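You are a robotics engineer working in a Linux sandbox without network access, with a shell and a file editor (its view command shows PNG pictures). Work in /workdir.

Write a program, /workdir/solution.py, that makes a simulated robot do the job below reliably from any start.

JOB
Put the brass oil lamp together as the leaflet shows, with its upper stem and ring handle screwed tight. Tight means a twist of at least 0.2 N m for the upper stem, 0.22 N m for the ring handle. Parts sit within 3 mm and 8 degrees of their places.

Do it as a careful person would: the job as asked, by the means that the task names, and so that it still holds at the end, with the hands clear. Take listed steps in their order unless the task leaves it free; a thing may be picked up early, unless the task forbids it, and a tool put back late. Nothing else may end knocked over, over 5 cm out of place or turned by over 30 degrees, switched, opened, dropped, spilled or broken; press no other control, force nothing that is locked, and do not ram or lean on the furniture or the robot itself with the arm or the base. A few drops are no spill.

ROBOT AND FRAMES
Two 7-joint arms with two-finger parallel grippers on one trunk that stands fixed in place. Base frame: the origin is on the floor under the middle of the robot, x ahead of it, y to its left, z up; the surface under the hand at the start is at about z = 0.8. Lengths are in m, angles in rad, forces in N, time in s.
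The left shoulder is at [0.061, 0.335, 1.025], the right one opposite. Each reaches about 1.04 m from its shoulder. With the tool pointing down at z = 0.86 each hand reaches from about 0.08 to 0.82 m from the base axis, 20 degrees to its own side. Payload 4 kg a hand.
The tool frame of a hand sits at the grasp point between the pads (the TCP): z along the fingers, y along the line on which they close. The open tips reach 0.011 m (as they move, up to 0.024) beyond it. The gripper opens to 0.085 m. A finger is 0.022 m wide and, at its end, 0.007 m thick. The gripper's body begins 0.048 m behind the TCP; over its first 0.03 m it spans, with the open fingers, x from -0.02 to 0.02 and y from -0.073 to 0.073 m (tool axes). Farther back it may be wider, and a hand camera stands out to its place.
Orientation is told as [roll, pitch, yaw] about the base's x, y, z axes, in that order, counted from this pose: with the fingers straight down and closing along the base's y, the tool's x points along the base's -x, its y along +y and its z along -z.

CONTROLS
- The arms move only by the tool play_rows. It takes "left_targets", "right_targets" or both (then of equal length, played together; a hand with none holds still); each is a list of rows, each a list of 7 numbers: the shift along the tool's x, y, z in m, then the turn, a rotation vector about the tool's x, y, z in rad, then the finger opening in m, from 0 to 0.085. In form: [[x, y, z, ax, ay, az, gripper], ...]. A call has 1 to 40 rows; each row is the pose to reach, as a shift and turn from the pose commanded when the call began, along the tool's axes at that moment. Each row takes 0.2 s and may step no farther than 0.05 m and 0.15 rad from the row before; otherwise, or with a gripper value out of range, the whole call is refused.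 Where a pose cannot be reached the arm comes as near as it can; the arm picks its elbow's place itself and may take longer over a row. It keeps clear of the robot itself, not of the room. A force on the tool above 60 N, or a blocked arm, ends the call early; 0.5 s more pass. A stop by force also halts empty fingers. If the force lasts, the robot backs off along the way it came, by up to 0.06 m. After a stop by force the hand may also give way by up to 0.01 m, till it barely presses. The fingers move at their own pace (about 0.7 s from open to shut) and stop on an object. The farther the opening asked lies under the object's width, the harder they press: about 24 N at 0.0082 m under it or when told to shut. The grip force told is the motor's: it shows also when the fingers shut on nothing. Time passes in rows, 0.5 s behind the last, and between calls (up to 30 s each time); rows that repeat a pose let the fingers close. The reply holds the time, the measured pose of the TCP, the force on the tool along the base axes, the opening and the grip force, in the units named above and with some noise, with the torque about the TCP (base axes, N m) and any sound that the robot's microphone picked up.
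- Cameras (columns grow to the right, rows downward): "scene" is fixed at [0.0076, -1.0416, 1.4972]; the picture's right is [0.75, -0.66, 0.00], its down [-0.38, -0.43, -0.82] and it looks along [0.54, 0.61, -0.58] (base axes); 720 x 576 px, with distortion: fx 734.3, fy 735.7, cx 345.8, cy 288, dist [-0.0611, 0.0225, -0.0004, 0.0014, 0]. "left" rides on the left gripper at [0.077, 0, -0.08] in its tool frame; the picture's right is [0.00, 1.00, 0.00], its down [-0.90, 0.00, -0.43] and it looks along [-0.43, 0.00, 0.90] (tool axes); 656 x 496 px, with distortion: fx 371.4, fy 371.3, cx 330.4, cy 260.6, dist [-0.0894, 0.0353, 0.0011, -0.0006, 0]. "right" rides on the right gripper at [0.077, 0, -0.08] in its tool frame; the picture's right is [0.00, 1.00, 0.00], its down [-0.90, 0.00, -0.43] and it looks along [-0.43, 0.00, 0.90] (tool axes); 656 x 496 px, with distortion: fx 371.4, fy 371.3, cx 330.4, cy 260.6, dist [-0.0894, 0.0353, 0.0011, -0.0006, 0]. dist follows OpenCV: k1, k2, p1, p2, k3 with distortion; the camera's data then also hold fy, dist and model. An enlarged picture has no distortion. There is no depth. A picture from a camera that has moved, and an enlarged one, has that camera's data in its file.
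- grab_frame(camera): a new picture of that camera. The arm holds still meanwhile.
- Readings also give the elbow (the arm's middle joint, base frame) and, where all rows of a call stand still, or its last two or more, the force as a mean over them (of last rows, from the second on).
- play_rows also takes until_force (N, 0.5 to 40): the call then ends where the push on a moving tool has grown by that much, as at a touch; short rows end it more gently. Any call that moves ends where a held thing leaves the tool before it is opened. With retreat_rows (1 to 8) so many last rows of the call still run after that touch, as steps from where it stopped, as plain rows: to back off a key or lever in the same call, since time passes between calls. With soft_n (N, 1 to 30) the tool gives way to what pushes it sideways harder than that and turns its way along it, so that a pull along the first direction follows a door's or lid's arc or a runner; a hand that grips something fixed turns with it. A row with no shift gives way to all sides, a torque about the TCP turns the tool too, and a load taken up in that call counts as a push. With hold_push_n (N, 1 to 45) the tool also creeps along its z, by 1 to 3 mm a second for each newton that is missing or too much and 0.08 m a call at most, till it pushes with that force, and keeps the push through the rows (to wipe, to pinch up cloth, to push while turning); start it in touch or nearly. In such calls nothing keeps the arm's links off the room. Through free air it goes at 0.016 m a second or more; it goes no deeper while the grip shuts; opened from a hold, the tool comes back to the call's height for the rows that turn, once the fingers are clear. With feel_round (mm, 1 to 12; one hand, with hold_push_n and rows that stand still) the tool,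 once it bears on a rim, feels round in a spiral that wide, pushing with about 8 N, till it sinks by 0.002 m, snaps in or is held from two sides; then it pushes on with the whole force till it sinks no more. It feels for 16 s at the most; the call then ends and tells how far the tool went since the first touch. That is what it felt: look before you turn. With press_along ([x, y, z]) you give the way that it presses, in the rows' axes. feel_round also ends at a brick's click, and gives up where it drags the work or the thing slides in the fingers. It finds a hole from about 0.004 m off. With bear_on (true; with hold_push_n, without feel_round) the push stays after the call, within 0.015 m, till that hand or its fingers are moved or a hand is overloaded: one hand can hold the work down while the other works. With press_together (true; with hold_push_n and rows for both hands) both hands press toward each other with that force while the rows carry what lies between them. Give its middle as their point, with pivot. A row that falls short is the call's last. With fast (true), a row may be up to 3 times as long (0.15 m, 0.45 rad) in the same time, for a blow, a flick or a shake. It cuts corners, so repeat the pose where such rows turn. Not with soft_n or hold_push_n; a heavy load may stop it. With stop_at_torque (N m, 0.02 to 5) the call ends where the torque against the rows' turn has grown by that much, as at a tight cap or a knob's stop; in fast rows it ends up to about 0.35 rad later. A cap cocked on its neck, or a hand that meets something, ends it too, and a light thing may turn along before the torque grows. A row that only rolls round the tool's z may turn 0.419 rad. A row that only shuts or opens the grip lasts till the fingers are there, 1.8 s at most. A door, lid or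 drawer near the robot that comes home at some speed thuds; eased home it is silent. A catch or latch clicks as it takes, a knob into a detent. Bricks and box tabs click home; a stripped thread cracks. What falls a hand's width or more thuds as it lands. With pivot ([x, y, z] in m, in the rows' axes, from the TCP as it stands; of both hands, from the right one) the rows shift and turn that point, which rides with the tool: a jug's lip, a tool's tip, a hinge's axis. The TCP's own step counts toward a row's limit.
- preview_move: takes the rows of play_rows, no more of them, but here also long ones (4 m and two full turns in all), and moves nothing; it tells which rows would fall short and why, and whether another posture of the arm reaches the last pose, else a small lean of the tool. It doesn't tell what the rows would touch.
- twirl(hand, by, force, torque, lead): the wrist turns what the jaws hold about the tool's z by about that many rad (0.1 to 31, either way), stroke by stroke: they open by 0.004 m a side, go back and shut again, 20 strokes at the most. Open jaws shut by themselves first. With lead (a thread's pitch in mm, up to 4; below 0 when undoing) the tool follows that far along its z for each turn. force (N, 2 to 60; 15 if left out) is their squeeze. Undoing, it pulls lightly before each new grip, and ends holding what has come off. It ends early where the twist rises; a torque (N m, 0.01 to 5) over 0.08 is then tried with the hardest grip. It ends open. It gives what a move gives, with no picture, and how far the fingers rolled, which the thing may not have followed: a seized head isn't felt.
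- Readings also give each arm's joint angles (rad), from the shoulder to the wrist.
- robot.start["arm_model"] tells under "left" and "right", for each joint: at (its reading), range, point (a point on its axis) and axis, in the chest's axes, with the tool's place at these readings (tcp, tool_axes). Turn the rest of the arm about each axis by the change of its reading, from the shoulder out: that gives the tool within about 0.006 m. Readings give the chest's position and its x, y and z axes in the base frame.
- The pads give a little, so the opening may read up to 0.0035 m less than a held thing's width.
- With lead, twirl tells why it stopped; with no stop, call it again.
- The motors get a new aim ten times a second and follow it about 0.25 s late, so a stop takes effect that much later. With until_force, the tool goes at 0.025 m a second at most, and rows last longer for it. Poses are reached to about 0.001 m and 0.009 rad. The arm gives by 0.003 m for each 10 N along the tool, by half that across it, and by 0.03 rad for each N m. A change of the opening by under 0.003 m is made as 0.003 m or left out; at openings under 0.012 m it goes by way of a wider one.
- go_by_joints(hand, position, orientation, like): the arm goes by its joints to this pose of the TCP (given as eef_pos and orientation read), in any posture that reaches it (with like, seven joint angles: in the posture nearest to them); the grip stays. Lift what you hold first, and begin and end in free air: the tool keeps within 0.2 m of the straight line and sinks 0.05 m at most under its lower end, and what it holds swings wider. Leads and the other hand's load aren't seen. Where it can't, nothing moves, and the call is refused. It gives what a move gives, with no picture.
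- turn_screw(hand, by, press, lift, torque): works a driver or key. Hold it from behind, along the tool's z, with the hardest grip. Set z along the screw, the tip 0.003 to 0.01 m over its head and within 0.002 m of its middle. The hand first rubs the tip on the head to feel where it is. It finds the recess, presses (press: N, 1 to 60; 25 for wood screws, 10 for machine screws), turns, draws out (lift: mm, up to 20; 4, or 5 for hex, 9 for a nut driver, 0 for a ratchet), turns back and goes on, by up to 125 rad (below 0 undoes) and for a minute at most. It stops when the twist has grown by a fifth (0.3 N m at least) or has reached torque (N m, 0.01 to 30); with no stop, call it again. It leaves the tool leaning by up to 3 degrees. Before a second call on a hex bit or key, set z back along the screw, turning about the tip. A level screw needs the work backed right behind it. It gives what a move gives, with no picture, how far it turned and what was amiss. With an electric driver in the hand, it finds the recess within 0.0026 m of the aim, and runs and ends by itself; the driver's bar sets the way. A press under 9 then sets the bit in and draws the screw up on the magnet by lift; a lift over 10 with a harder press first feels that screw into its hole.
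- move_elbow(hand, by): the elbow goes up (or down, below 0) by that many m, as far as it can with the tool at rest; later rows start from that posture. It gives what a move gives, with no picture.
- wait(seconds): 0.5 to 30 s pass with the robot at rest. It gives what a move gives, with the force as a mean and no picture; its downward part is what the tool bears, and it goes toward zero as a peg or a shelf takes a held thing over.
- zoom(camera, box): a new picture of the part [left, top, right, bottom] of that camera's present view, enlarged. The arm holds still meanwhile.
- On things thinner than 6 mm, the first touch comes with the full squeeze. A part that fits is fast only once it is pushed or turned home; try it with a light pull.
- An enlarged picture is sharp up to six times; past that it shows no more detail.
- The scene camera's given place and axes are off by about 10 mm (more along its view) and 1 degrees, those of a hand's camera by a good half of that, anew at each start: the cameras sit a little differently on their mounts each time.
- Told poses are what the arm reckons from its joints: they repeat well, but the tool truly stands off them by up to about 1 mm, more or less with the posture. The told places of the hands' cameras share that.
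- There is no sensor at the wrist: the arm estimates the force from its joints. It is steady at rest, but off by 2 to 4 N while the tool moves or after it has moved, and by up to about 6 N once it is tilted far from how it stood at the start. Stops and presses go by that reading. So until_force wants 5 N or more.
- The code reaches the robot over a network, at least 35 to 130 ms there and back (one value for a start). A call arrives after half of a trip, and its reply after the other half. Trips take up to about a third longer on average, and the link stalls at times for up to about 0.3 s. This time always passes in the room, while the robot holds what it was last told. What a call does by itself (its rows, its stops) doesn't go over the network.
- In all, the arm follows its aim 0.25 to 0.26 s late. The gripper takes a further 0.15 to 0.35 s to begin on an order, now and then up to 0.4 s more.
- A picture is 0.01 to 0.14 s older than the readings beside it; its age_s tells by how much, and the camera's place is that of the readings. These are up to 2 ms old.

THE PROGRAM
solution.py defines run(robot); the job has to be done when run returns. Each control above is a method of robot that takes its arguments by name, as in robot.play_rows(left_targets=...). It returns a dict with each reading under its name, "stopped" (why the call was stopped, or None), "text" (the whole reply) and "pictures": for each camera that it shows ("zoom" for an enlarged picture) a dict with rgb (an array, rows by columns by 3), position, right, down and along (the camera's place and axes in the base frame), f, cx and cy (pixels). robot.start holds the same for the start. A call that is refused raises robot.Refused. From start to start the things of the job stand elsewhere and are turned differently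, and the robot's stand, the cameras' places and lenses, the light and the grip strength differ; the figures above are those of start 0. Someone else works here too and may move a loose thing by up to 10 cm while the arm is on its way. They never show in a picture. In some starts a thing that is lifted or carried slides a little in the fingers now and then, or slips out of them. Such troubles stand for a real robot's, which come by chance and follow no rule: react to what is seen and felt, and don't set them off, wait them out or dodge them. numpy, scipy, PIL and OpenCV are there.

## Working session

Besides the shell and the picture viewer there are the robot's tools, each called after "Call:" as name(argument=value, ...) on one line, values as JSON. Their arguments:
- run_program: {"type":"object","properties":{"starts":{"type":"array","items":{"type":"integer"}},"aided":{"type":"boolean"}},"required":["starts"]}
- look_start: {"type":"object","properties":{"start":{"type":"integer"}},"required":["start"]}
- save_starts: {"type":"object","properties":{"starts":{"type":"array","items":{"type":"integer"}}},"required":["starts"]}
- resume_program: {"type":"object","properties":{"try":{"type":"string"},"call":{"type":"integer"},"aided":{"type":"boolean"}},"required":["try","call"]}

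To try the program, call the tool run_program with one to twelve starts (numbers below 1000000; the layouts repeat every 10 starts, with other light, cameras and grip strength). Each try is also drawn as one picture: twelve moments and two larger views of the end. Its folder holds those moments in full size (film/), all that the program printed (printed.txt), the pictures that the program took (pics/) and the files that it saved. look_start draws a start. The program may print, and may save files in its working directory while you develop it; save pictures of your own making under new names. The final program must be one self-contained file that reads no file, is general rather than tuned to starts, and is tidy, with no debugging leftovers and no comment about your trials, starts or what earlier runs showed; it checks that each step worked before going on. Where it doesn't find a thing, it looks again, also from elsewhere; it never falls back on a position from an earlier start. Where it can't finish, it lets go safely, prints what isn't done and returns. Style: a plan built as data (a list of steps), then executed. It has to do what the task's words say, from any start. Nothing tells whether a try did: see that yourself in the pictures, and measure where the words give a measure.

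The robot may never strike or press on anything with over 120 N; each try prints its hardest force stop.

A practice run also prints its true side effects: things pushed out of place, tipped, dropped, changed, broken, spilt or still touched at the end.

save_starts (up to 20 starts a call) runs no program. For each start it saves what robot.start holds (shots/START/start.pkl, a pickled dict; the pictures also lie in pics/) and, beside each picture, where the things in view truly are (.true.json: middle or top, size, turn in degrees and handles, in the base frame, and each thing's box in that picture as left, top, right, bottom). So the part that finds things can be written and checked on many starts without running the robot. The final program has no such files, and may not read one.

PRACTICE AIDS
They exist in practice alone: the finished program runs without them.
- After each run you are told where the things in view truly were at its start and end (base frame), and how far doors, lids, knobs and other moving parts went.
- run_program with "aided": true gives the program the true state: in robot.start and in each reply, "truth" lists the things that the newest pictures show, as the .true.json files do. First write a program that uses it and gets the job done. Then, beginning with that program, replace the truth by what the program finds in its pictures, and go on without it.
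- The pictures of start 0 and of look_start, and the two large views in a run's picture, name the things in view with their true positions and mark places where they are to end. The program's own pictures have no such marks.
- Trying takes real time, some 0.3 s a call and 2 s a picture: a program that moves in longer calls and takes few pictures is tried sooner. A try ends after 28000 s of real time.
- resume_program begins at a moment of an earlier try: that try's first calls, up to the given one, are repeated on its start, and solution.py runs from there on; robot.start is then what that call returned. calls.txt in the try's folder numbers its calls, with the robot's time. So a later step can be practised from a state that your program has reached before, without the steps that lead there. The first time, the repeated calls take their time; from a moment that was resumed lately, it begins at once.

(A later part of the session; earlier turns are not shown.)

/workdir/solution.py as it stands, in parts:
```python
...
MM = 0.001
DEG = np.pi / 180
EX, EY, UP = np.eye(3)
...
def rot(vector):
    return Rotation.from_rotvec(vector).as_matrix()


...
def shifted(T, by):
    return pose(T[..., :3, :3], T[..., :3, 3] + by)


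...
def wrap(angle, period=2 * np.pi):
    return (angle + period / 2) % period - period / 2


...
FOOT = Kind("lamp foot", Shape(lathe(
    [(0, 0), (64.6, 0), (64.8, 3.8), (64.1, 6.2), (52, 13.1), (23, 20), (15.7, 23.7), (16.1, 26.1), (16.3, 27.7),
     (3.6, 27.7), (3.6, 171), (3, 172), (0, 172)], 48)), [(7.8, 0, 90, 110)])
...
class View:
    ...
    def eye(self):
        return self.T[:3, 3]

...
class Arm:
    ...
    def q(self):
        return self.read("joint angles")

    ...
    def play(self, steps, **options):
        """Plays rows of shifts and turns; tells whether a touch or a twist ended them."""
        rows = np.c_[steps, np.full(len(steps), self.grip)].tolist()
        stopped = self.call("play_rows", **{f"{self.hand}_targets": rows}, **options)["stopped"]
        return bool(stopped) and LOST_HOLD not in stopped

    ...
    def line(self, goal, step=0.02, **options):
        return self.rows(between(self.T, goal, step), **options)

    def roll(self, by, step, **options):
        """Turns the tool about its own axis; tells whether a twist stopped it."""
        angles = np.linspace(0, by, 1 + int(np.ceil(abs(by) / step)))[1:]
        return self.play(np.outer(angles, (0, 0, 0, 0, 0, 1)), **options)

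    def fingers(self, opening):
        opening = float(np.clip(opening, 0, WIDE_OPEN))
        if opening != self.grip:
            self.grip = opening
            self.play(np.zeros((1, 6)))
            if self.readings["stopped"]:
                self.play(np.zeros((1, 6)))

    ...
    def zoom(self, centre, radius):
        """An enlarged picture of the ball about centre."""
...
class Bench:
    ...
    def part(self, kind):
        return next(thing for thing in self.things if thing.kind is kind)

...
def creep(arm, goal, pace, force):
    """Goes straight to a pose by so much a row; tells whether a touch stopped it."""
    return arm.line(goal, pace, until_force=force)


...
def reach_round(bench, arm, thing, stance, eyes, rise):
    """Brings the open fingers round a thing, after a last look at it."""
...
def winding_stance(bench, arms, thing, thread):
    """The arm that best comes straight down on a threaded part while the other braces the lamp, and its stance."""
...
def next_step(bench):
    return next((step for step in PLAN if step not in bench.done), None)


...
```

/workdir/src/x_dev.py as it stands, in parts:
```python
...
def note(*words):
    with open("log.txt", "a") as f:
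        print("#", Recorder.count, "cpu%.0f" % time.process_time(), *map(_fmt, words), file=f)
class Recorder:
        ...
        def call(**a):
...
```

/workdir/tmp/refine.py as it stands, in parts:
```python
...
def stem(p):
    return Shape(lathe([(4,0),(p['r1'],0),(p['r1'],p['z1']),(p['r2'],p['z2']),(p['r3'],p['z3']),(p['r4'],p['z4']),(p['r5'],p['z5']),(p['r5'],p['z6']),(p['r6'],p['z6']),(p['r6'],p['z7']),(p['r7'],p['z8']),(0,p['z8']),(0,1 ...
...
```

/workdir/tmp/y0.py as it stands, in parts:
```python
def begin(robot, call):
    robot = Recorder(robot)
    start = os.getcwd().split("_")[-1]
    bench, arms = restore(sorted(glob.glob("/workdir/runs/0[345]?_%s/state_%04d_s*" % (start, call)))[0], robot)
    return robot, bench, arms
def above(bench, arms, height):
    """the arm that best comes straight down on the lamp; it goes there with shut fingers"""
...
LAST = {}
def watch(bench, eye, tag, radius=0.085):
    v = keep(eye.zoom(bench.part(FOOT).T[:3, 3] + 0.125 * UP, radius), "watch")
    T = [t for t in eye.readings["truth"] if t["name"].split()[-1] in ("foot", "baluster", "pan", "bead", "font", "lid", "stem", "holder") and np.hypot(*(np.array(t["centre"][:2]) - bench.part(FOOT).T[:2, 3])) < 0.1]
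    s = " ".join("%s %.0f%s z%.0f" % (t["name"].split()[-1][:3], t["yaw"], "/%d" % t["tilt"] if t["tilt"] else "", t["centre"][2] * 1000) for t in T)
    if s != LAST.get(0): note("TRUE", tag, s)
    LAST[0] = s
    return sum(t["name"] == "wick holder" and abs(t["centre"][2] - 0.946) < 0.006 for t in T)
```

```bash
cd /workdir; r=$(ls runs | tail -1); grep -v -E "zoom|wait" runs/$r/log.txt | cut -c1-200; cut -c1-1500 runs/$r/printed.txt
```

```text
279 t464 go_by_joints l {'position': [0.535, 0.107, 1.05]} -> [ 535.   107.4 1050.8] F [-0.8  1.4  0.5] M [ 0.   -0.28 -0.11] gap 73.5/0 
280 t468 go_by_joints l {'position': [0.495, 0.178, 1.153]} -> [ 494.3  178.4 1152.9] F [-0.1  0.  -0.2] M [ 0.11 -0.01  0.07] gap 73.5/0 
281 t471 play_rows r n13 [  5.95   9.63 123.99 -32.11  17.35 -68.68  25.8 ]  -> [ 520.7 -159.9 1068.6] F [-1.9 -1.6 -0.1] M [ 0.05 -0.53 -0.32] gap 25.5/0 
282 t474 play_rows r n11 [   1.68 -122.05   89.08  -23.03    8.09  -64.07   25.8 ]  -> [ 584.8  -33.1 1015.4] F [-1.7 -3.4 -1.7] M [ 0.44 -0.34 -0.21] gap 25.5/0 
283 t475 play_rows r n1 [-1.14  1.7  -0.99  0.11  0.   -0.4  25.8 ]  -> [ 583.7  -35.2 1016.8] F [-0.1 -1.6 -1. ] M [ 0.17 -0.07 -0.11] gap 25.5/0 
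284 t476 play_rows r n1 [0. 0. 0. 0. 0. 0. 0.]  -> [ 583.7  -35.2 1017. ] F [ 0.  -1.6 -1. ] M [ 0.17 -0.08 -0.14] gap 0.0/26 
# 285 cpu1 TRUE before foo -76 z886 bal -110 z847 pan 141 z874 bea -147 z891 fon -30 z920
286 t481 play_rows r n31 [-0.21  0.09 30.    0.    0.    0.    0.  ] {'until_force': 5} -> [583.3 -35.5 996.2] F [-1.1 -1.7  1.6] M [ 0.01 -0.35 -0.03] gap 0.0/25 stopped in row 25 (right hand): TOUCH
327 t555 play_rows r n1 [  0.07  -0.03 -10.     0.     0.     0.     0.  ]  -> [ 583.3  -35.5 1006.7] F [ 0.1 -0.7 -1.2] M [-0.02 -0.17 -0.19] gap 0.0/24 
328 t556 play_rows r n1 [ 0.  0.  0.  0.  0.  0. 30.]  -> [ 583.4  -35.5 1006.6] F [ 0.  -0.8 -1.2] M [ 0.01 -0.15 -0.18] gap 30.0/0 
329 t557 play_rows r n2 [-0.2   0.07 22.    0.    0.    0.   30.  ]  -> [583.5 -36.1 984.2] F [-0.9 -1.1  0. ] M [ 0.   -0.16 -0.12] gap 30.0/0 
330 t559 play_rows r n1 [0. 0. 0. 0. 0. 0. 0.]  -> [583.3 -35.7 984.4] F [-1.2 -2.1  0.2] M [ 0.18 -0.36 -0.2 ] gap 7.2/31 
331 t560 play_rows r n3 [1.73 1.   0.01 0.   0.   0.   0.  ]  -> [583.5 -35.7 984.4] F [-5.5 -2.9  1.1] M [ 0.13 -0.28 -0.23] gap 7.2/31 
336 t568 play_rows r n3 [-0.86 -2.06  0.01 -0.11  0.52  0.06  0.  ]  -> [583.3 -35.6 984.3] F [-0.8 -4.2  1.1] M [ 0.05 -0.06 -0.11] gap 7.2/31 
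341 t577 play_rows r n3 [-1.02  1.71 -0.21  0.4  -0.17 -0.11  0.  ]  -> [583.7 -35.8 984.3] F [ 0.5 -2.   0.6] M [ 0.03 -0.11 -0.03] gap 7.2/31 
346 t585 play_rows r n2 [ 1.55 -1.05 -0.08  0.   -0.   -0.11  0.  ]  -> [583.7 -35.8 984.2] F [-1.3 -3.6  1.1] M [ 0.05 -0.13 -0.03] gap 7.2/30 
351 t593 play_rows r n3 [-2.31 -0.93 -0.21 -0.06  0.23 -0.12  0.  ]  -> [583.6 -35.8 984.2] F [ 1.6 -3.  -0.1] M [ 0.06 -0.13 -0.04] gap 7.2/31 
356 t602 play_rows r n2 [ 0.71  1.54 -0.19 -0.   -0.29  0.29  0.  ]  -> [583.6 -35.8 984.2] F [ 0.4 -1.8 -2.3] M [ 0.09 -0.2   0.  ] gap 7.2/30 
361 t611 play_rows r n3 [ 0.33 -2.17 -0.09 -0.12 -0.17  0.4   0.  ]  -> [583.7 -35.7 984.3] F [ 1.2 -4.6 -4. ] M [ 0.08 -0.15 -0.11] gap 7.2/31 
366 t619 play_rows r n3 [-2.08  0.97 -0.12 -0.06  0.11 -0.29  0.  ]  -> [583.6 -35.7 984.3] F [ 3.6 -2.1 -4.9] M [ 0.11 -0.2  -0.11] gap 7.2/31 
```

```bash
cd /workdir; cat > tmp/y4.py <<'E'
def run(robot):
    robot, bench, arms = begin(robot, 377)
    arm = above(bench, arms, 0.215)
    arm.fingers(0)
    n = watch(bench, arm.other, "before")
    creep(arm, shifted(arm.T, -0.03 * UP), 1 * MM, 5)
    for j in range(45):
        if watch(bench, arm.other, "press%d" % j) < n: return
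        arm.call("wait", seconds=0.5)
E
cat src/[a-w]_*.py src/x_dev.py tmp/y0.py tmp/y4.py > solution.py; python3 -m py_compile solution.py
```

```text
(no output)
```

Call:
resume_program(try="036_start51", call=377, aided=true)

```text
start 51: the program ran to its end; ended at 686 s after 98 calls; force stops 0; side effects: velon base is still touched; picture: runs/056_start51/film.png
truly, at the start (base frame, m): lamp foot middle [0.7, -0.01, 0.886], turned -90.0 degrees; baluster middle [0.585, 0.2, 0.833], turned -90.0 degrees; drip pan middle [0.68, 0.355, 0.821], turned -96.0 degrees; brass bead middle [0.562, 0.123, 0.823], turned -165.0 degrees; oil font middle [0.71, 0.16, 0.834], turned -45.0 degrees; wick holder middle [0.57, 0.32, 0.822], turned -90.0 degrees; wick holder middle [0.57, 0.27, 0.822], turned -90.0 degrees; wick holder middle [0.556, 0.382, 0.808], turned 177.0 degrees; wick holder middle [0.62, 0.27, 0.822], turned -90.0 degrees; font lid middle [0.605, -0.134, 0.824], turned 150.0 degrees; shade bar middle [0.666, -0.206, 0.822], turned -93.0 degrees; fluted collar middle [0.659, -0.337, 0.82], turned -157.0 degrees; lamp shade middle [0.752, -0.181, 0.85], turned -3.0 degrees; lamp shade middle [0.748, -0.256, 0.85], turned -3.0 degrees; upper stem middle [0.567, -0.24, 0.826], turned 90.0 degrees; ring handle middle [0.711, -0.264, 0.822], turned -39.0 degrees
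truly, at the end (base frame, m): lamp foot middle [0.583, -0.035, 0.886], turned -76.0 degrees; baluster middle [0.584, -0.035, 0.847], turned -110.0 degrees; drip pan middle [0.583, -0.035, 0.874], turned 141.0 degrees; brass bead middle [0.583, -0.035, 0.891], turned -147.0 degrees; oil font middle [0.583, -0.035, 0.92], turned -31.0 degrees; wick holder middle [0.633, -0.064, 0.946], turned -92.0 degrees; wick holder middle [0.553, -0.084, 0.946], turned -151.0 degrees; wick holder middle [0.612, 0.016, 0.946], turned 72.0 degrees; wick holder middle [0.533, -0.005, 0.946], turned -122.0 degrees; font lid middle [0.605, -0.134, 0.824], turned 150.0 degrees; shade bar middle [0.666, -0.206, 0.822], turned -93.0 degrees; fluted collar middle [0.659, -0.337, 0.82], turned -157.0 degrees; lamp shade middle [0.752, -0.181, 0.85], turned -3.0 degrees; lamp shade middle [0.748, -0.256, 0.85], turned -3.0 degrees; upper stem middle [0.567, -0.24, 0.826], turned 90.0 degrees; ring handle middle [0.711, -0.264, 0.822], turned -39.0 degrees
```

```bash
cd /workdir; r=$(ls runs | tail -1); grep -v -E "zoom|wait" runs/$r/log.txt | cut -c1-200; tail -2 runs/$r/log.txt | cut -c1-200; cut -c1-1500 runs/$r/printed.txt
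```

```text
378 t616 go_by_joints l {'position': [0.67, 0.377, 0.904]} -> [669.6 377.1 904.2] F [ 0.8  0.7 -0.4] M [-0.05  0.28  0.09] gap 33.6/0 
379 t621 go_by_joints l {'position': [0.495, 0.178, 1.153]} -> [ 494.6  177.9 1153.5] F [0.5 1.9 1.3] M [ 0.12  0.14 -0.27] gap 33.6/0 
380 t624 play_rows r n13 [  5.52   9.81 124.47 -32.05  17.42 -68.63  25.8 ]  -> [ 521.1 -159.  1068.3] F [-1.5 -2.2 -0.7] M [ 0.29 -0.35 -0.42] gap 25.5/0 
381 t627 play_rows r n11 [   0.53 -120.56   88.5   -23.1     7.87  -64.35   25.8 ]  -> [ 582.2  -33.4 1016.7] F [-0.8 -2.  -0.2] M [ 0.13 -0.42 -0.16] gap 25.5/0 
382 t628 play_rows r n1 [ 1.4   2.09  0.3   0.    0.11  0.29 25.8 ]  -> [ 584.4  -34.6 1016. ] F [-2.5 -1.5 -1.1] M [-0.01 -0.49 -0.09] gap 25.5/0 
383 t629 play_rows r n1 [0. 0. 0. 0. 0. 0. 0.]  -> [ 584.4  -34.6 1016. ] F [-2.4 -1.4 -1.1] M [ 0.02 -0.48 -0.1 ] gap 0.0/25 
# 384 cpu1 TRUE before foo -76 z886 bal -110 z847 pan 141 z874 bea -147 z891 fon -31 z920 hol -92 z946 hol -151 z946 hol 72 z946 hol -122 z946
385 t635 play_rows r n31 [ 0.06  0.   30.    0.    0.    0.    0.  ] {'until_force': 5} -> [585.  -34.3 996.5] F [-0.6 -1.6  1.3] M [ 0.27 -0.08 -0.04] gap 0.0/25 stopped in row 24 (right hand): TOUCH
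474 zoom l {'box': [230, 60, 448, 225]}
475 t686 wait r {'seconds': 0.5} -> [585.  -34.2 996.5] F [-0.4 -1.4  0.5] M [ 0.26 -0.05 -0.05] gap 0.0/25 
```

```bash
cd /workdir; cat > tmp/y5.py <<'E'
def run(robot):
    robot, bench, arms = begin(robot, 377)
    arm = above(bench, arms, 0.185)
    n = watch(bench, arm.other, "before")
    T = arm.T
    for k in range(14):
        arm.fingers(0.0)
        arm.call("wait", seconds=1.5)
        if watch(bench, arm.other, "grip%d" % k) < n: return
        if k > 5:
            arm.line(shifted(T, (k - 3) * 0.6 * MM * rot(k * 2.4 * UP) @ EX), 1 * MM)
            arm.call("wait", seconds=1.5)
            if watch(bench, arm.other, "push%d" % k) < n: return
            arm.line(T)
        arm.fingers(0.025)
        arm.roll(0.4 if k < 7 else -0.4, 0.2)
E
cat src/[a-w]_*.py src/x_dev.py tmp/y0.py tmp/y5.py > solution.py; python3 -m py_compile solution.py
```

```text
(no output)
```

Call:
resume_program(try="036_start51", call=377, aided=true)

```text
start 51: the program ran to its end; ended at 752 s after 109 calls; force stops 0; side effects: none; picture: runs/057_start51/film.png
truly, at the start (base frame, m): lamp foot middle [0.7, -0.01, 0.886], turned -90.0 degrees; baluster middle [0.585, 0.2, 0.833], turned -90.0 degrees; drip pan middle [0.68, 0.355, 0.821], turned -96.0 degrees; brass bead middle [0.562, 0.123, 0.823], turned -165.0 degrees; oil font middle [0.71, 0.16, 0.834], turned -45.0 degrees; wick holder middle [0.57, 0.32, 0.822], turned -90.0 degrees; wick holder middle [0.57, 0.27, 0.822], turned -90.0 degrees; wick holder middle [0.556, 0.382, 0.808], turned 177.0 degrees; wick holder middle [0.62, 0.27, 0.822], turned -90.0 degrees; font lid middle [0.605, -0.134, 0.824], turned 150.0 degrees; shade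 bar middle [0.666, -0.206, 0.822], turned -93.0 degrees; fluted collar middle [0.659, -0.337, 0.82], turned -157.0 degrees; lamp shade middle [0.752, -0.181, 0.85], turned -3.0 degrees; lamp shade middle [0.748, -0.256, 0.85], turned -3.0 degrees; upper stem middle [0.567, -0.24, 0.826], turned 90.0 degrees; ring handle middle [0.711, -0.264, 0.822], turned -39.0 degrees
truly, at the end (base frame, m): lamp foot middle [0.582, -0.035, 0.886], turned -77.0 degrees; baluster middle [0.583, -0.035, 0.847], turned -111.0 degrees; drip pan middle [0.582, -0.035, 0.874], turned 140.0 degrees; brass bead middle [0.582, -0.035, 0.891], turned -148.0 degrees; oil font middle [0.582, -0.035, 0.92], turned -31.0 degrees; wick holder middle [0.632, -0.065, 0.946], turned -92.0 degrees; wick holder middle [0.552, -0.084, 0.946], turned -151.0 degrees; wick holder middle [0.612, 0.015, 0.946], turned 71.0 degrees; wick holder middle [0.532, -0.004, 0.946], turned -122.0 degrees; font lid middle [0.605, -0.134, 0.824], turned 150.0 degrees; shade bar middle [0.666, -0.206, 0.822], turned -93.0 degrees; fluted collar middle [0.659, -0.337, 0.82], turned -157.0 degrees; lamp shade middle [0.752, -0.181, 0.85], turned -3.0 degrees; lamp shade middle [0.748, -0.256, 0.85], turned -3.0 degrees; upper stem middle [0.567, -0.24, 0.826], turned 90.0 degrees; ring handle middle [0.711, -0.264, 0.822], turned -39.0 degrees
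```

```bash
cd /workdir; r=$(ls runs | tail -1); grep -E "TRUE|wait|TEXT" runs/$r/log.txt | cut -c1-170; cut -c1-1500 runs/$r/printed.txt
```

```text
# 384 cpu1 TRUE before foo -76 z886 bal -110 z847 pan 141 z874 bea -147 z891 fon -31 z920 hol -92 z946 hol -151 z946 hol 72 z946 hol -122 z946
386 t633 wait r {'seconds': 1.5} -> [584.5 -34.9 986.8] F [-0.6 -4.7 -2.1] M [ 0.33 -0.38 -0.22] gap 7.2/30 
# 387 cpu1 TRUE grip0 foo -76 z886 bal -110 z847 pan 141 z874 bea -147 z891 fon -30 z920 hol -92 z946 hol -151 z946 hol 72 z946 hol -122 z946
391 t638 wait r {'seconds': 1.5} -> [584.1 -35.3 987.2] F [-0.5 -4.   1.1] M [-0.02 -0.1  -0.28] gap 7.5/30 
396 t644 wait r {'seconds': 1.5} -> [583.5 -35.3 986.7] F [-1.9 -4.3 -0.2] M [ 0.32 -0.07 -0.22] gap 7.5/31 
401 t650 wait r {'seconds': 1.5} -> [583.2 -34.7 987. ] F [-1.4 -3.1  0. ] M [ 0.14  0.   -0.01] gap 7.5/31 
406 t655 wait r {'seconds': 1.5} -> [583.4 -34.8 986.5] F [-2.7 -4.1  0.5] M [ 0.32 -0.05 -0.14] gap 7.2/31 
411 t661 wait r {'seconds': 1.5} -> [583.4 -34.3 987. ] F [-1.6 -1.9  0.4] M [ 0.24  0.07 -0.1 ] gap 7.5/31 
416 t667 wait r {'seconds': 1.5} -> [583.8 -34.8 987.1] F [-2.4 -0.9  1.3] M [ 0.21 -0.04 -0.14] gap 7.5/31 
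419 t674 wait r {'seconds': 1.5} -> [585.2 -34.3 987.2] F [ 0.1 -5.4  0.4] M [ 0.37 -0.23 -0.22] gap 7.2/32 
# 420 cpu2 TRUE push6 foo -76 z886 bal -110 z847 pan 141 z874 bea -147 z891 fon -30 z920 hol -92 z946 hol -151 z946 hol 72 z946 hol -121 z946
425 t680 wait r {'seconds': 1.5} -> [583.3 -35.3 986.3] F [-1.6 -7.6  0.9] M [ 0.07 -0.07 -0.27] gap 7.5/31 
428 t684 wait r {'seconds': 1.5} -> [583.5 -35.3 986.3] F [ 0.2 -3.9 -0.1] M [-0.12 -0.19 -0.18] gap 7.2/31 
434 t690 wait r {'seconds': 1.5} -> [585.7 -32.2 987.8] F [ 3.5 -2.1 -0.1] M [-0.04 -0.29 -0.1 ] gap 7.5/31 
437 t694 wait r {'seconds': 1.5} -> [586.3 -33.5 987.8] F [ 3.4 -3.4  0.8] M [-0.12 -0.2  -0.13] gap 7.2/32 
443 t701 wait r {'seconds': 1.5} -> [584.9 -33.  986.2] F [ 2.1 -4.8 -1.8] M [ 0.28 -0.63 -0.06] gap 7.5/31 
# 444 cpu2 TRUE grip9 foo -76 z886 bal -110 z847 pan 141 z874 bea -147 z891 fon -30 z920 hol -92 z946 hol -151 z946 hol 72 z946 hol -122 z946
446 t704 wait r {'seconds': 1.5} -> [581.5 -33.4 986.9] F [ 6.5 -3.8  0.5] M [ 0.02 -0.29 -0.04] gap 7.2/31 
# 447 cpu2 TRUE push9 foo -76/1 z887 bal -110/1 z848 pan 140/1 z875 bea -148/1 z892 fon -31/1 z921 hol -92/1 z948 hol -151/1 z947 hol 72/1 z947 hol -122/1 z946
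452 t711 wait r {'seconds': 1.5} -> [584.4 -34.  987.1] F [ 4.7 -5.   0. ] M [ 0.19 -0.4  -0.22] gap 7.5/31 
# 453 cpu2 TRUE grip10 foo -76 z886 bal -110 z847 pan 140 z874 bea -148 z891 fon -31 z920 hol -92 z946 hol -151 z946 hol 72 z946 hol -122 z946
455 t715 wait r {'seconds': 1.5} -> [583.5 -35.  987. ] F [ 3.8 -2.1  0.8] M [ 0.05 -0.1  -0.07] gap 7.2/31 
461 t722 wait r {'seconds': 1.5} -> [583.6 -34.4 987.2] F [ 3.1 -3.5 -0.3] M [ 0.24 -0.02 -0.2 ] gap 7.5/31 
464 t726 wait r {'seconds': 1.5} -> [585.4 -33.4 987.2] F [  0.2 -11.5   0.4] M [ 0.37 -0.11 -0.02] gap 7.2/31 
470 t732 wait r {'seconds': 1.5} -> [586.4 -30.8 986.7] F [ 5.2 -4.1 -0.2] M [ 0.14 -0.2  -0.12] gap 7.5/31 
473 t737 wait r {'seconds': 1.5} -> [579.7 -33.9 989. ] F [6.8 0.4 0. ] M [ 0.02 -0.4  -0.04] gap 7.2/31 
# 474 cpu2 TRUE push12 foo -77/2 z889 bal -111/2 z849 pan 140/2 z876 bea -148/2 z893 fon -31/2 z922 hol -92/2 z950 hol -151/2 z947 hol 71/2 z950 hol -122/2 z947
479 t744 wait r {'seconds': 1.5} -> [582.7 -35.4 985.2] F [ 3.9 -4.4  1. ] M [ 0.26 -0.34 -0.08] gap 7.5/31 
# 480 cpu2 TRUE grip13 foo -77 z886 bal -110 z847 pan 140 z874 bea -148 z891 fon -31 z920 hol -92 z946 hol -151 z946 hol 71 z946 hol -122 z946
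482 t749 wait r {'seconds': 1.5} -> [584.  -34.8 985.2] F [-6.4 -4.8 -1.5] M [-0.2  -0.06 -0.17] gap 7.2/31 
# 483 cpu2 TRUE push13 foo -77 z886 bal -111 z847 pan 140 z874 bea -148 z891 fon -31 z920 hol -92 z946 hol -151 z946 hol 71 z946 hol -122 z946
```

```bash
cd /workdir
cat > tmp/y6.py <<'E'
def run(robot):
    robot, bench, arms = begin(robot, 465)
    arm = above(bench, arms, 0.205)
    arm.fingers(0.025)
    arm.line(shifted(arm.T, -0.016 * UP), 0.004)
    n = watch(bench, arm.other, "before")
    T = arm.T
    for k in range(12):
        arm.fingers(0.0)
        for j in range(2):
            if watch(bench, arm.other, "grip%d" % k) < n: return
            arm.call("wait", seconds=1)
        arm.fingers(0.025)
        arm.roll(0.4 if k < 6 else -0.4, 0.2)
    watch(bench, arm.other, "end")
E
cat src/[a-w]_*.py src/x_dev.py tmp/y0.py tmp/y6.py > solution.py; python3 -m py_compile solution.py
```

```text
(no output)
```

Call:
resume_program(try="036_start51", call=465, aided=true)

```text
start 51: the program ran to its end; ended at 871 s after 92 calls; force stops 0; side effects: none; picture: runs/058_start51/film.png
truly, at the start (base frame, m): lamp foot middle [0.7, -0.01, 0.886], turned -90.0 degrees; baluster middle [0.585, 0.2, 0.833], turned -90.0 degrees; drip pan middle [0.68, 0.355, 0.821], turned -96.0 degrees; brass bead middle [0.562, 0.123, 0.823], turned -165.0 degrees; oil font middle [0.71, 0.16, 0.834], turned -45.0 degrees; wick holder middle [0.57, 0.32, 0.822], turned -90.0 degrees; wick holder middle [0.57, 0.27, 0.822], turned -90.0 degrees; wick holder middle [0.556, 0.382, 0.808], turned 177.0 degrees; wick holder middle [0.62, 0.27, 0.822], turned -90.0 degrees; font lid middle [0.605, -0.134, 0.824], turned 150.0 degrees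; shade bar middle [0.666, -0.206, 0.822], turned -93.0 degrees; fluted collar middle [0.659, -0.337, 0.82], turned -157.0 degrees; lamp shade middle [0.752, -0.181, 0.85], turned -3.0 degrees; lamp shade middle [0.748, -0.256, 0.85], turned -3.0 degrees; upper stem middle [0.567, -0.24, 0.826], turned 90.0 degrees; ring handle middle [0.711, -0.264, 0.822], turned -39.0 degrees
truly, at the end (base frame, m): lamp foot middle [0.583, -0.035, 0.886], turned -76.0 degrees; baluster middle [0.583, -0.035, 0.847], turned -110.0 degrees; drip pan middle [0.583, -0.035, 0.874], turned 141.0 degrees; brass bead middle [0.583, -0.035, 0.891], turned -147.0 degrees; oil font middle [0.583, -0.035, 0.92], turned -31.0 degrees; wick holder middle [0.633, -0.064, 0.946], turned -92.0 degrees; wick holder middle [0.553, -0.084, 0.946], turned -151.0 degrees; wick holder middle [0.612, 0.016, 0.946], turned 72.0 degrees; wick holder middle [0.533, -0.005, 0.946], turned -122.0 degrees; font lid middle [0.583, -0.035, 0.95], turned 127.0 degrees; shade bar middle [0.666, -0.206, 0.822], turned -93.0 degrees; fluted collar middle [0.659, -0.337, 0.82], turned -157.0 degrees; lamp shade middle [0.752, -0.181, 0.85], turned -3.0 degrees; lamp shade middle [0.748, -0.256, 0.85], turned -3.0 degrees; upper stem middle [0.567, -0.24, 0.826], turned 90.0 degrees; ring handle middle [0.711, -0.264, 0.822], turned -39.0 degrees
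```

```bash
cd /workdir; r=$(ls runs | tail -1); grep -E "TRUE|TEXT" runs/$r/log.txt | cut -c1-190; tail -3 runs/$r/log.txt | cut -c1-190; cut -c1-1500 runs/$r/printed.txt
```

```text
# 472 cpu1 TRUE before foo -76 z886 bal -110 z847 pan 141 z874 bea -147 z891 fon -31 z920 hol -92 z946 hol -151 z946 hol 72 z946 hol -122 z946 lid 127 z950
# 488 cpu1 TRUE grip2 foo -76 z886 bal -110 z847 pan 141 z874 bea -147 z891 fon -30 z920 hol -92 z946 hol -151 z946 hol 72 z946 hol -122 z946 lid 127 z950
# 495 cpu1 TRUE grip3 foo -76 z886 bal -110 z847 pan 141 z874 bea -147 z891 fon -31 z920 hol -92 z946 hol -151 z946 hol 72 z946 hol -122 z946 lid 127 z950
555 t870 play_rows r n1 [ 0.  0.  0.  0.  0.  0. 25.]  -> [583.3 -35.6 989.5] F [-0.6 -1.5  0.5] M [ 0.23 -0.13 -0.08] gap 25.2/0 
556 t871 play_rows r n2 [ -0.    -0.    -0.    -0.    -0.   -22.92  25.  ]  -> [583.2 -35.6 988.7] F [-2.  -2.2  0.1] M [ 0.37 -0.46 -0.06] gap 25.2/0 
557 zoom l {'box': [227, 62, 445, 226]}
```

```bash
cd /workdir
cat >> tmp/y0.py <<'E'
def round_stem(bench, arms):
    step = next_step(bench)
    thing, thread = bench.part(step.kind), step.thread
    arm, stance = winding_stance(bench, arms, thing, thread)
    reach_round(bench, arm, thing, stance, [arm, arm.other], 2 * MM)
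    return arm, thing, thread, step
E
cat > tmp/y7.py <<'E'
def run(robot):
    robot, bench, arms = begin(robot, 489)
    arm, thing, thread, step = round_stem(bench, arms)
    n = watch(bench, arm.other, "before")
    for k in range(8):
        arm.fingers(0.023)
        for j in range(25):
            if watch(bench, arm.other, "grip%d.%d" % (k, j)) < n:
                for j in range(12): watch(bench, arm.other, "after%d" % j)
                return
        arm.fingers(0.044)
    watch(bench, arm.other, "end")
E
cat src/[a-w]_*.py src/x_dev.py tmp/y0.py tmp/y7.py > solution.py; python3 -m py_compile solution.py
```

```text
(no output)
```

Call:
resume_program(try="036_start51", call=489, aided=true)

```text
start 51: the program ran to its end; ended at 880 s after 228 calls; force stops 0; side effects: none; picture: runs/059_start51/film.png
truly, at the start (base frame, m): lamp foot middle [0.7, -0.01, 0.886], turned -90.0 degrees; baluster middle [0.585, 0.2, 0.833], turned -90.0 degrees; drip pan middle [0.68, 0.355, 0.821], turned -96.0 degrees; brass bead middle [0.562, 0.123, 0.823], turned -165.0 degrees; oil font middle [0.71, 0.16, 0.834], turned -45.0 degrees; wick holder middle [0.57, 0.32, 0.822], turned -90.0 degrees; wick holder middle [0.57, 0.27, 0.822], turned -90.0 degrees; wick holder middle [0.556, 0.382, 0.808], turned 177.0 degrees; wick holder middle [0.62, 0.27, 0.822], turned -90.0 degrees; font lid middle [0.605, -0.134, 0.824], turned 150.0 degrees; shade bar middle [0.666, -0.206, 0.822], turned -93.0 degrees; fluted collar middle [0.659, -0.337, 0.82], turned -157.0 degrees; lamp shade middle [0.752, -0.181, 0.85], turned -3.0 degrees; lamp shade middle [0.748, -0.256, 0.85], turned -3.0 degrees; upper stem middle [0.567, -0.24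, 0.826], turned 90.0 degrees; ring handle middle [0.711, -0.264, 0.822], turned -39.0 degrees
truly, at the end (base frame, m): lamp foot middle [0.583, -0.035, 0.886], turned -76.0 degrees; baluster middle [0.583, -0.035, 0.847], turned -110.0 degrees; drip pan middle [0.583, -0.035, 0.874], turned 141.0 degrees; brass bead middle [0.583, -0.035, 0.891], turned -147.0 degrees; oil font middle [0.582, -0.035, 0.92], turned -38.0 degrees; wick holder middle [0.628, -0.071, 0.946], turned -105.0 degrees; wick holder middle [0.547, -0.08, 0.946], turned 148.0 degrees; wick holder middle [0.618, 0.011, 0.946], turned 106.0 degrees; wick holder middle [0.537, 0.001, 0.946], turned -75.0 degrees; font lid middle [0.583, -0.035, 0.95], turned 102.0 degrees; shade bar middle [0.666, -0.206, 0.822], turned -93.0 degrees; fluted collar middle [0.659, -0.337, 0.82], turned -157.0 degrees; lamp shade middle [0.752, -0.181, 0.85], turned -3.0 degrees; lamp shade middle [0.748, -0.256, 0.85], turned -3.0 degrees; upper stem middle [0.583, -0.035, 1.003], turned -85.0 degrees; ring handle middle [0.711, -0.264, 0.822], turned -39.0 degrees
```

```bash
cd /workdir; r=$(ls runs | tail -1); grep -E "TRUE|TEXT" runs/$r/log.txt | cut -c1-190; tail -3 runs/$r/log.txt | cut -c1-190; cut -c1-1500 runs/$r/printed.txt
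```

```text
# 500 cpu3 TRUE before foo -76 z886 bal -110 z847 pan 141 z874 bea -147 z891 fon -30 z920 hol -92 z946 hol -151 z946 hol 72 z946 hol -121 z946 lid 127 z950 ste -85 z1003
# 529 cpu3 TRUE grip1.0 foo -76 z886 bal -110 z847 pan 141 z874 bea -147 z891 fon -38 z920 hol -105 z946 hol 148 z946 hol 106 z946 hol -75 z946 lid 102 z950 ste -85 z1003
715 zoom l {'box': [227, 61, 445, 226]}
716 t880 play_rows r n1 [ 0.  0.  0.  0.  0.  0. 44.]  -> [583.2 -36.  998.2] F [ 0.7 -1.2  0. ] M [ 0.12 -0.12 -0.04] gap 44.1/0 
717 zoom l {'box': [227, 61, 445, 226]}
```

```bash
cd /workdir
cat >> tmp/y0.py <<'E'
def kicked(bench, eye, tag):
    eye.zoom(bench.part(FOOT).T[:3, 3] + 0.125 * UP, 0.085)
    T = [t for t in eye.readings["truth"] if t["name"].split()[-1] in ("font", "lid", "holder")]
    now, was = np.array([t["yaw"] for t in T]), LAST.get(1)
    LAST[1] = now
    if was is None or len(was) != len(now) or np.abs(wrap((now - was) * DEG)).max() > 4 * DEG:
        note("KICK" if was is not None else "FIRST", tag, now, [round(t["centre"][2] * 1000) for t in T])
        return was is not None
def closings(bench, arm, tag, n, shut, wide, roll=0.0):
    for k in range(n):
        arm.fingers(shut)
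        if kicked(bench, arm.other, "%s shut%d" % (tag, k)): return True
        arm.fingers(wide)
        if roll: arm.roll(roll * (-1) ** (k // 4), 0.3)
        if kicked(bench, arm.other, "%s open%d" % (tag, k)): return True
    note("TRUE calm", tag)
E
cat > tmp/y8.py <<'E'
def run(robot):
    robot, bench, arms = begin(robot, 489)
    arm, thing, thread, step = round_stem(bench, arms)
    kicked(bench, arm.other, "before")
    T = arm.T
    arm.line(shifted(T, 0.036 * UP), 0.01)
    if closings(bench, arm, "thin", 16, 0.004, 0.024): return
    arm.fingers(0.044)
    arm.line(T, 0.01)
    closings(bench, arm, "base", 12, 0.023, 0.044)
E
cat src/[a-w]_*.py src/x_dev.py tmp/y0.py tmp/y8.py > solution.py; python3 -m py_compile solution.py
```

```text
(no output)
```

Call:
resume_program(try="036_start51", call=489, aided=true)

```text
start 51: the program ran to its end; ended at 846 s after 14 calls; force stops 0; side effects: velon stem is still touched; picture: runs/060_start51/film.png
truly, at the start (base frame, m): lamp foot middle [0.7, -0.01, 0.886], turned -90.0 degrees; baluster middle [0.585, 0.2, 0.833], turned -90.0 degrees; drip pan middle [0.68, 0.355, 0.821], turned -96.0 degrees; brass bead middle [0.562, 0.123, 0.823], turned -165.0 degrees; oil font middle [0.71, 0.16, 0.834], turned -45.0 degrees; wick holder middle [0.57, 0.32, 0.822], turned -90.0 degrees; wick holder middle [0.57, 0.27, 0.822], turned -90.0 degrees; wick holder middle [0.556, 0.382, 0.808], turned 177.0 degrees; wick holder middle [0.62, 0.27, 0.822], turned -90.0 degrees; font lid middle [0.605, -0.134, 0.824], turned 150.0 degrees; shade bar middle [0.666, -0.206, 0.822], turned -93.0 degrees; fluted collar middle [0.659, -0.337, 0.82], turned -157.0 degrees; lamp shade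 middle [0.752, -0.181, 0.85], turned -3.0 degrees; lamp shade middle [0.748, -0.256, 0.85], turned -3.0 degrees; upper stem middle [0.567, -0.24, 0.826], turned 90.0 degrees; ring handle middle [0.711, -0.264, 0.822], turned -39.0 degrees
truly, at the end (base frame, m): lamp foot middle [0.583, -0.035, 0.886], turned -76.0 degrees; baluster middle [0.583, -0.035, 0.847], turned -110.0 degrees; drip pan middle [0.583, -0.035, 0.874], turned 141.0 degrees; brass bead middle [0.583, -0.035, 0.891], turned -146.0 degrees; oil font middle [0.583, -0.035, 0.92], turned -15.0 degrees; wick holder middle [0.639, -0.05, 0.947], turned -48.0 degrees; wick holder middle [0.569, -0.09, 0.947], turned -79.0 degrees; wick holder middle [0.599, 0.019, 0.948], turned 112.0 degrees; wick holder middle [0.528, -0.019, 0.946], turned -108.0 degrees; font lid middle [0.582, -0.035, 0.95], turned 138.0 degrees; shade bar middle [0.666, -0.206, 0.822], turned -93.0 degrees; fluted collar middle [0.659, -0.337, 0.82], turned -157.0 degrees; lamp shade middle [0.752, -0.181, 0.85], turned -3.0 degrees; lamp shade middle [0.748, -0.256, 0.85], turned -3.0 degrees; upper stem middle [0.583, -0.035, 1.003], turned -85.0 degrees; ring handle middle [0.711, -0.264, 0.822], turned -39.0 degrees
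```

```bash
cd /workdir; r=$(ls runs | tail -1); grep -E "TRUE|TEXT|KICK|FIRST" runs/$r/log.txt | cut -c1-190; tail -4 runs/$r/log.txt | cut -c1-190; cut -c1-1500 runs/$r/printed.txt
```

```text
# 500 cpu3 FIRST before [ -30.  -92. -151.   72. -121.  127.] (920 946 946 946 946 950)
# 503 cpu3 KICK thin shut0 [ -15.  -48.  -80.  121. -112.  138.] (920 946 947 947 947 950)
501 t844 play_rows r n4 [  0.    -0.07 -36.     0.     0.     0.    44.  ]  -> [ 582.7  -36.1 1034.3] F [-0.7 -1.8 -1.1] M [ 0.24 -0.09 -0.2 ] gap 44.7/0 
502 t846 play_rows r n1 [0. 0. 0. 0. 0. 0. 4.]  -> [ 582.7  -36.2 1034.1] F [-1.1 -1.4 -0.7] M [ 0.11 -0.22 -0.16] gap 8.1/18 
503 zoom l {'box': [227, 61, 445, 226]}
# 503 cpu3 KICK thin shut0 [ -15.  -48.  -80.  121. -112.  138.] (920 946 947 947 947 950)
```

```bash
cd /workdir; cat > tmp/y9.py <<'E'
def run(robot):
    robot, bench, arms = begin(robot, 489)
    arm, thing, thread, step = round_stem(bench, arms)
    T = arm.T
    arm.line(shifted(T, 0.036 * UP), 0.01)
    watch(bench, arm.other, "before")
    first = LAST[0]
    for k in range(7):
        arm.fingers(0.085)
        arm.grip = 0.004
        arm.play(np.array([[0, 0, 0.0003 * (-1) ** k, 0, 0, 0]]))
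        for j in range(14):
            watch(bench, arm.other, "grip%d.%d gap%.0f" % (k, j, arm.gap / MM), 0.075)
        if sum(a != b for a, b in zip(LAST[0].split(), first.split())) > 2:
            for j in range(25): watch(bench, arm.other, "after%d" % j, 0.075)
            return
E
cat src/[a-w]_*.py src/x_dev.py tmp/y0.py tmp/y9.py > solution.py; python3 -m py_compile solution.py
```

```text
(no output)
```

Call:
resume_program(try="036_start51", call=489, aided=true)

```text
start 51: the program ran to its end; ended at 875 s after 124 calls; force stops 0; side effects: velon stem is still touched; picture: runs/061_start51/film.png
truly, at the start (base frame, m): lamp foot middle [0.7, -0.01, 0.886], turned -90.0 degrees; baluster middle [0.585, 0.2, 0.833], turned -90.0 degrees; drip pan middle [0.68, 0.355, 0.821], turned -96.0 degrees; brass bead middle [0.562, 0.123, 0.823], turned -165.0 degrees; oil font middle [0.71, 0.16, 0.834], turned -45.0 degrees; wick holder middle [0.57, 0.32, 0.822], turned -90.0 degrees; wick holder middle [0.57, 0.27, 0.822], turned -90.0 degrees; wick holder middle [0.556, 0.382, 0.808], turned 177.0 degrees; wick holder middle [0.62, 0.27, 0.822], turned -90.0 degrees; font lid middle [0.605, -0.134, 0.824], turned 150.0 degrees; shade bar middle [0.666, -0.206, 0.822], turned -93.0 degrees; fluted collar middle [0.659, -0.337, 0.82], turned -157.0 degrees; lamp shade middle [0.752, -0.181, 0.85], turned -3.0 degrees; lamp shade middle [0.748, -0.256, 0.85], turned -3.0 degrees; upper stem middle [0.567, -0.24, 0.826], turned 90.0 degrees; ring handle middle [0.711, -0.264, 0.822], turned -39.0 degrees
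truly, at the end (base frame, m): lamp foot middle [0.583, -0.035, 0.886], turned -76.0 degrees; baluster middle [0.584, -0.035, 0.847], turned -110.0 degrees; drip pan middle [0.583, -0.035, 0.874], turned 141.0 degrees; brass bead middle [0.583, -0.035, 0.891], turned -147.0 degrees; oil font middle [0.583, -0.035, 0.92], turned -30.0 degrees; wick holder middle [0.633, -0.064, 0.946], turned -92.0 degrees; wick holder middle [0.553, -0.084, 0.946], turned -151.0 degrees; wick holder middle [0.612, 0.016, 0.946], turned 72.0 degrees; wick holder middle [0.533, -0.005, 0.946], turned -121.0 degrees; font lid middle [0.583, -0.035, 0.95], turned 127.0 degrees; shade bar middle [0.666, -0.206, 0.822], turned -93.0 degrees; fluted collar middle [0.659, -0.337, 0.82], turned -157.0 degrees; lamp shade middle [0.752, -0.181, 0.85], turned -3.0 degrees; lamp shade middle [0.748, -0.256, 0.85], turned -3.0 degrees; upper stem middle [0.583, -0.035, 1.003], turned -85.0 degrees; ring handle middle [0.711, -0.264, 0.822], turned -39.0 degrees
```

```bash
cd /workdir; r=$(ls runs | tail -1); grep -E "TRUE|TEXT|KICK|FIRST" runs/$r/log.txt | cut -c1-200 | sed 's/cpu[0-9]* TRUE//'; grep play_rows runs/$r/log.txt | tail -4 | cut -c1-190; cut -c1-1500 runs/$r/printed.txt
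```

```text
# 501  before foo -76 z886 bal -110 z847 pan 141 z874 bea -147 z891 fon -30 z920 hol -92 z946 hol -151 z946 hol 72 z946 hol -121 z946 lid 127 z950 ste -85 z1003
582 t868 play_rows r n1 [ 0.  0.  0.  0.  0.  0. 85.]  -> [ 583.  -36. 1034.] F [-1.6 -1.9 -0.8] M [ 0.27 -0.25 -0.06] gap 85.2/0 
583 t869 play_rows r n1 [ 0.   0.  -0.3  0.   0.   0.   4. ]  -> [ 582.9  -36.  1034. ] F [-1.5 -1.8 -0.9] M [ 0.27 -0.25 -0.08] gap 8.1/25 
598 t872 play_rows r n1 [ 0.  0.  0.  0.  0.  0. 85.]  -> [ 583.  -36. 1034.] F [-1.5 -1.8 -0.8] M [ 0.26 -0.23 -0.07] gap 85.2/0 
599 t874 play_rows r n1 [0.  0.  0.3 0.  0.  0.  4. ]  -> [ 583.1  -35.8 1033. ] F [-0.9 -2.9 -0.3] M [ 0.36 -0.17 -0.15] gap 8.1/25 
```

```bash
cd /workdir
cat > tmp/y10.py <<'E'
def run(robot):
    robot, bench, arms = begin(robot, 489)
    arm, thing, thread, step = round_stem(bench, arms)
    note("TRUE limits", arm.chain.limit[6], arm.q[6], arm.roll_left)
    kicked(bench, arm.other, "before")
    for k in range(2):
        while arm.roll_left < 5.6 and not arm.roll(-min(3.0, 5.7 - arm.roll_left), 0.4) and k < 9: 
            if arm.roll_left > 5.0: break
        arm.fingers(0.023)
        arm.roll(min(5.2, arm.roll_left - 0.3), 0.4)
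        arm.fingers(0.044)
        if kicked(bench, arm.other, "stroke"): return
    arm.roll(-2.5, 0.4)
    note("TRUE", [t["centre"] for t in arm.readings["truth"] if t["name"] == "upper stem"])
    for k in range(14):
        arm.fingers(0.023); arm.fingers(0.044); arm.fingers(0.023); arm.fingers(0.044)
        if kicked(bench, arm.other, "pair%d" % k): return
    note("TRUE calm")
E
cat src/[a-w]_*.py src/x_dev.py tmp/y0.py tmp/y10.py > solution.py; python3 -m py_compile solution.py
```

```text
(no output)
```

Call:
resume_program(try="036_start51", call=489, aided=true)

```text
start 51: the program ran to its end; ended at 943 s after 93 calls; force stops 0; side effects: none; picture: runs/062_start51/film.png
truly, at the start (base frame, m): lamp foot middle [0.7, -0.01, 0.886], turned -90.0 degrees; baluster middle [0.585, 0.2, 0.833], turned -90.0 degrees; drip pan middle [0.68, 0.355, 0.821], turned -96.0 degrees; brass bead middle [0.562, 0.123, 0.823], turned -165.0 degrees; oil font middle [0.71, 0.16, 0.834], turned -45.0 degrees; wick holder middle [0.57, 0.32, 0.822], turned -90.0 degrees; wick holder middle [0.57, 0.27, 0.822], turned -90.0 degrees; wick holder middle [0.556, 0.382, 0.808], turned 177.0 degrees; wick holder middle [0.62, 0.27, 0.822], turned -90.0 degrees; font lid middle [0.605, -0.134, 0.824], turned 150.0 degrees; shade bar middle [0.666, -0.206, 0.822], turned -93.0 degrees; fluted collar middle [0.659, -0.337, 0.82], turned -157.0 degrees; lamp shade middle [0.752, -0.181, 0.85], turned -3.0 degrees; lamp shade middle [0.748, -0.256, 0.85], turned -3.0 degrees; upper stem middle [0.567, -0.24, 0.826], turned 90.0 degrees; ring handle middle [0.711, -0.264, 0.822], turned -39.0 degrees
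truly, at the end (base frame, m): lamp foot middle [0.583, -0.035, 0.886], turned -76.0 degrees; baluster middle [0.583, -0.035, 0.847], turned -110.0 degrees; drip pan middle [0.583, -0.035, 0.874], turned 141.0 degrees; brass bead middle [0.583, -0.035, 0.891], turned -147.0 degrees; oil font middle [0.583, -0.035, 0.92], turned -30.0 degrees; wick holder middle [0.633, -0.064, 0.946], turned -92.0 degrees; wick holder middle [0.553, -0.084, 0.946], turned -151.0 degrees; wick holder middle [0.612, 0.016, 0.946], turned 72.0 degrees; wick holder middle [0.533, -0.005, 0.946], turned -122.0 degrees; font lid middle [0.583, -0.035, 0.95], turned 127.0 degrees; shade bar middle [0.666, -0.206, 0.822], turned -93.0 degrees; fluted collar middle [0.659, -0.337, 0.82], turned -157.0 degrees; lamp shade middle [0.752, -0.181, 0.85], turned -3.0 degrees; lamp shade middle [0.748, -0.256, 0.85], turned -3.0 degrees; upper stem middle [0.583, -0.035, 1.001], turned 42.0 degrees; ring handle middle [0.711, -0.264, 0.822], turned -39.0 degrees
```

```bash
cd /workdir; r=$(ls runs | tail -1); grep -E "TRUE|TEXT|KICK|FIRST" runs/$r/log.txt | cut -c1-200 | sed 's/cpu[0-9]* TRUE//'; grep play_rows runs/$r/log.txt | tail -2 | cut -c1-190; cut -c1-1500 runs/$r/printed.txt
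```

```text
# 499  limits [-3.05  3.05] -0.12 2.93
# 500 cpu2 FIRST before [ -30.  -92. -151.   72. -121.  127.] (920 946 946 946 946 950)
# 512  ((0.58 -0.04 1.00))
# 582  calm
580 t942 play_rows r n1 [ 0.  0.  0.  0.  0.  0. 23.]  -> [583.1 -35.8 997.2] F [ 0.  -2.6 -0.1] M [ 0.45 -0.05 -0.05] gap 26.7/18 
581 t943 play_rows r n1 [ 0.  0.  0.  0.  0.  0. 44.]  -> [583.2 -35.8 997.1] F [ 0.1 -2.6 -0.1] M [ 0.44 -0.04 -0.05] gap 44.4/0 
```

```bash
cd /workdir
cat > tmp/y11.py <<'E'
def run(robot):
    robot, bench, arms = begin(robot, 489)
    arm, thing, thread, step = round_stem(bench, arms)
    kicked(bench, arm.other, "before")
    arm.fingers(0.023)
    for k in range(10):
        if kicked(bench, arm.other, "hold%d" % k): return
        arm.call("wait", seconds=6)
    for k in range(10):
        arm.roll(0.5, 0.3); arm.roll(-0.5, 0.3)
        if kicked(bench, arm.other, "wiggle%d" % k): return
    for k in range(10):
        arm.fingers(0.0); arm.fingers(0.024)
        if kicked(bench, arm.other, "squeeze%d" % k): return
    note("TRUE calm")
    arm.fingers(0.044)
    if kicked(bench, arm.other, "open"): return
    closings(bench, arm, "base", 12, 0.023, 0.044)
E
cat src/[a-w]_*.py src/x_dev.py tmp/y0.py tmp/y11.py > solution.py; python3 -m py_compile solution.py
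```

```text
(no output)
```

Call:
resume_program(try="036_start51", call=489, aided=true)

```text
start 51: the program ran to its end; ended at 934 s after 65 calls; force stops 0; side effects: velon stem is still touched; picture: runs/063_start51/film.png
truly, at the start (base frame, m): lamp foot middle [0.7, -0.01, 0.886], turned -90.0 degrees; baluster middle [0.585, 0.2, 0.833], turned -90.0 degrees; drip pan middle [0.68, 0.355, 0.821], turned -96.0 degrees; brass bead middle [0.562, 0.123, 0.823], turned -165.0 degrees; oil font middle [0.71, 0.16, 0.834], turned -45.0 degrees; wick holder middle [0.57, 0.32, 0.822], turned -90.0 degrees; wick holder middle [0.57, 0.27, 0.822], turned -90.0 degrees; wick holder middle [0.556, 0.382, 0.808], turned 177.0 degrees; wick holder middle [0.62, 0.27, 0.822], turned -90.0 degrees; font lid middle [0.605, -0.134, 0.824], turned 150.0 degrees; shade bar middle [0.666, -0.206, 0.822], turned -93.0 degrees; fluted collar middle [0.659, -0.337, 0.82], turned -157.0 degrees; lamp shade middle [0.752, -0.181, 0.85], turned -3.0 degrees; lamp shade middle [0.748, -0.256, 0.85], turned -3.0 degrees; upper stem middle [0.567, -0.24, 0.826], turned 90.0 degrees; ring handle middle [0.711, -0.264, 0.822], turned -39.0 degrees
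truly, at the end (base frame, m): lamp foot middle [0.583, -0.035, 0.886], turned -76.0 degrees; baluster middle [0.583, -0.035, 0.847], turned -110.0 degrees; drip pan middle [0.583, -0.035, 0.874], turned 141.0 degrees; brass bead middle [0.583, -0.035, 0.891], turned -147.0 degrees; oil font middle [0.583, -0.035, 0.92], turned -20.0 degrees; wick holder middle [0.637, -0.054, 0.947], turned -100.0 degrees; wick holder middle [0.563, -0.089, 0.947], turned 152.0 degrees; wick holder middle [0.603, 0.02, 0.947], turned 125.0 degrees; wick holder middle [0.529, -0.016, 0.947], turned -96.0 degrees; font lid middle [0.582, -0.035, 0.95], turned 121.0 degrees; shade bar middle [0.666, -0.206, 0.822], turned -93.0 degrees; fluted collar middle [0.659, -0.337, 0.82], turned -157.0 degrees; lamp shade middle [0.752, -0.181, 0.85], turned -3.0 degrees; lamp shade middle [0.748, -0.256, 0.85], turned -3.0 degrees; upper stem middle [0.583, -0.035, 1.003], turned -127.0 degrees; ring handle middle [0.711, -0.264, 0.822], turned -39.0 degrees
```

```bash
cd /workdir; r=$(ls runs | tail -1); grep -E "TRUE|TEXT|KICK|FIRST" runs/$r/log.txt | cut -c1-200 | sed 's/cpu[0-9]* TRUE//'; grep -E "play_rows|wait" runs/$r/log.txt | tail -3 | cut -c1-190; cut -c1-1500 runs/$r/printed.txt
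```

```text
# 500 cpu2 FIRST before [ -30.  -92. -151.   72. -121.  127.] (920 946 946 946 946 950)
# 554 cpu3 KICK squeeze0 [ -22. -103.  170.  122.  -94.  119.] (920 946 947 948 947 950)
550 t931 play_rows r n2 [ -0.    -0.    -0.    -0.    -0.   -28.65  23.  ]  -> [583.1 -35.8 998.5] F [ 0.1 -2.4 -1.1] M [ 0.22 -0.29 -0.2 ] gap 25.5/17 
552 t932 play_rows r n1 [0. 0. 0. 0. 0. 0. 0.]  -> [583.1 -35.8 998.5] F [-0.2 -2.6 -1.1] M [ 0.29 -0.26 -0.19] gap 25.5/31 
553 t934 play_rows r n1 [ 0.  0.  0.  0.  0.  0. 24.]  -> [583.1 -35.8 998.5] F [ 0.1 -2.7 -0.9] M [ 0.32 -0.22 -0.17] gap 25.5/4 
```

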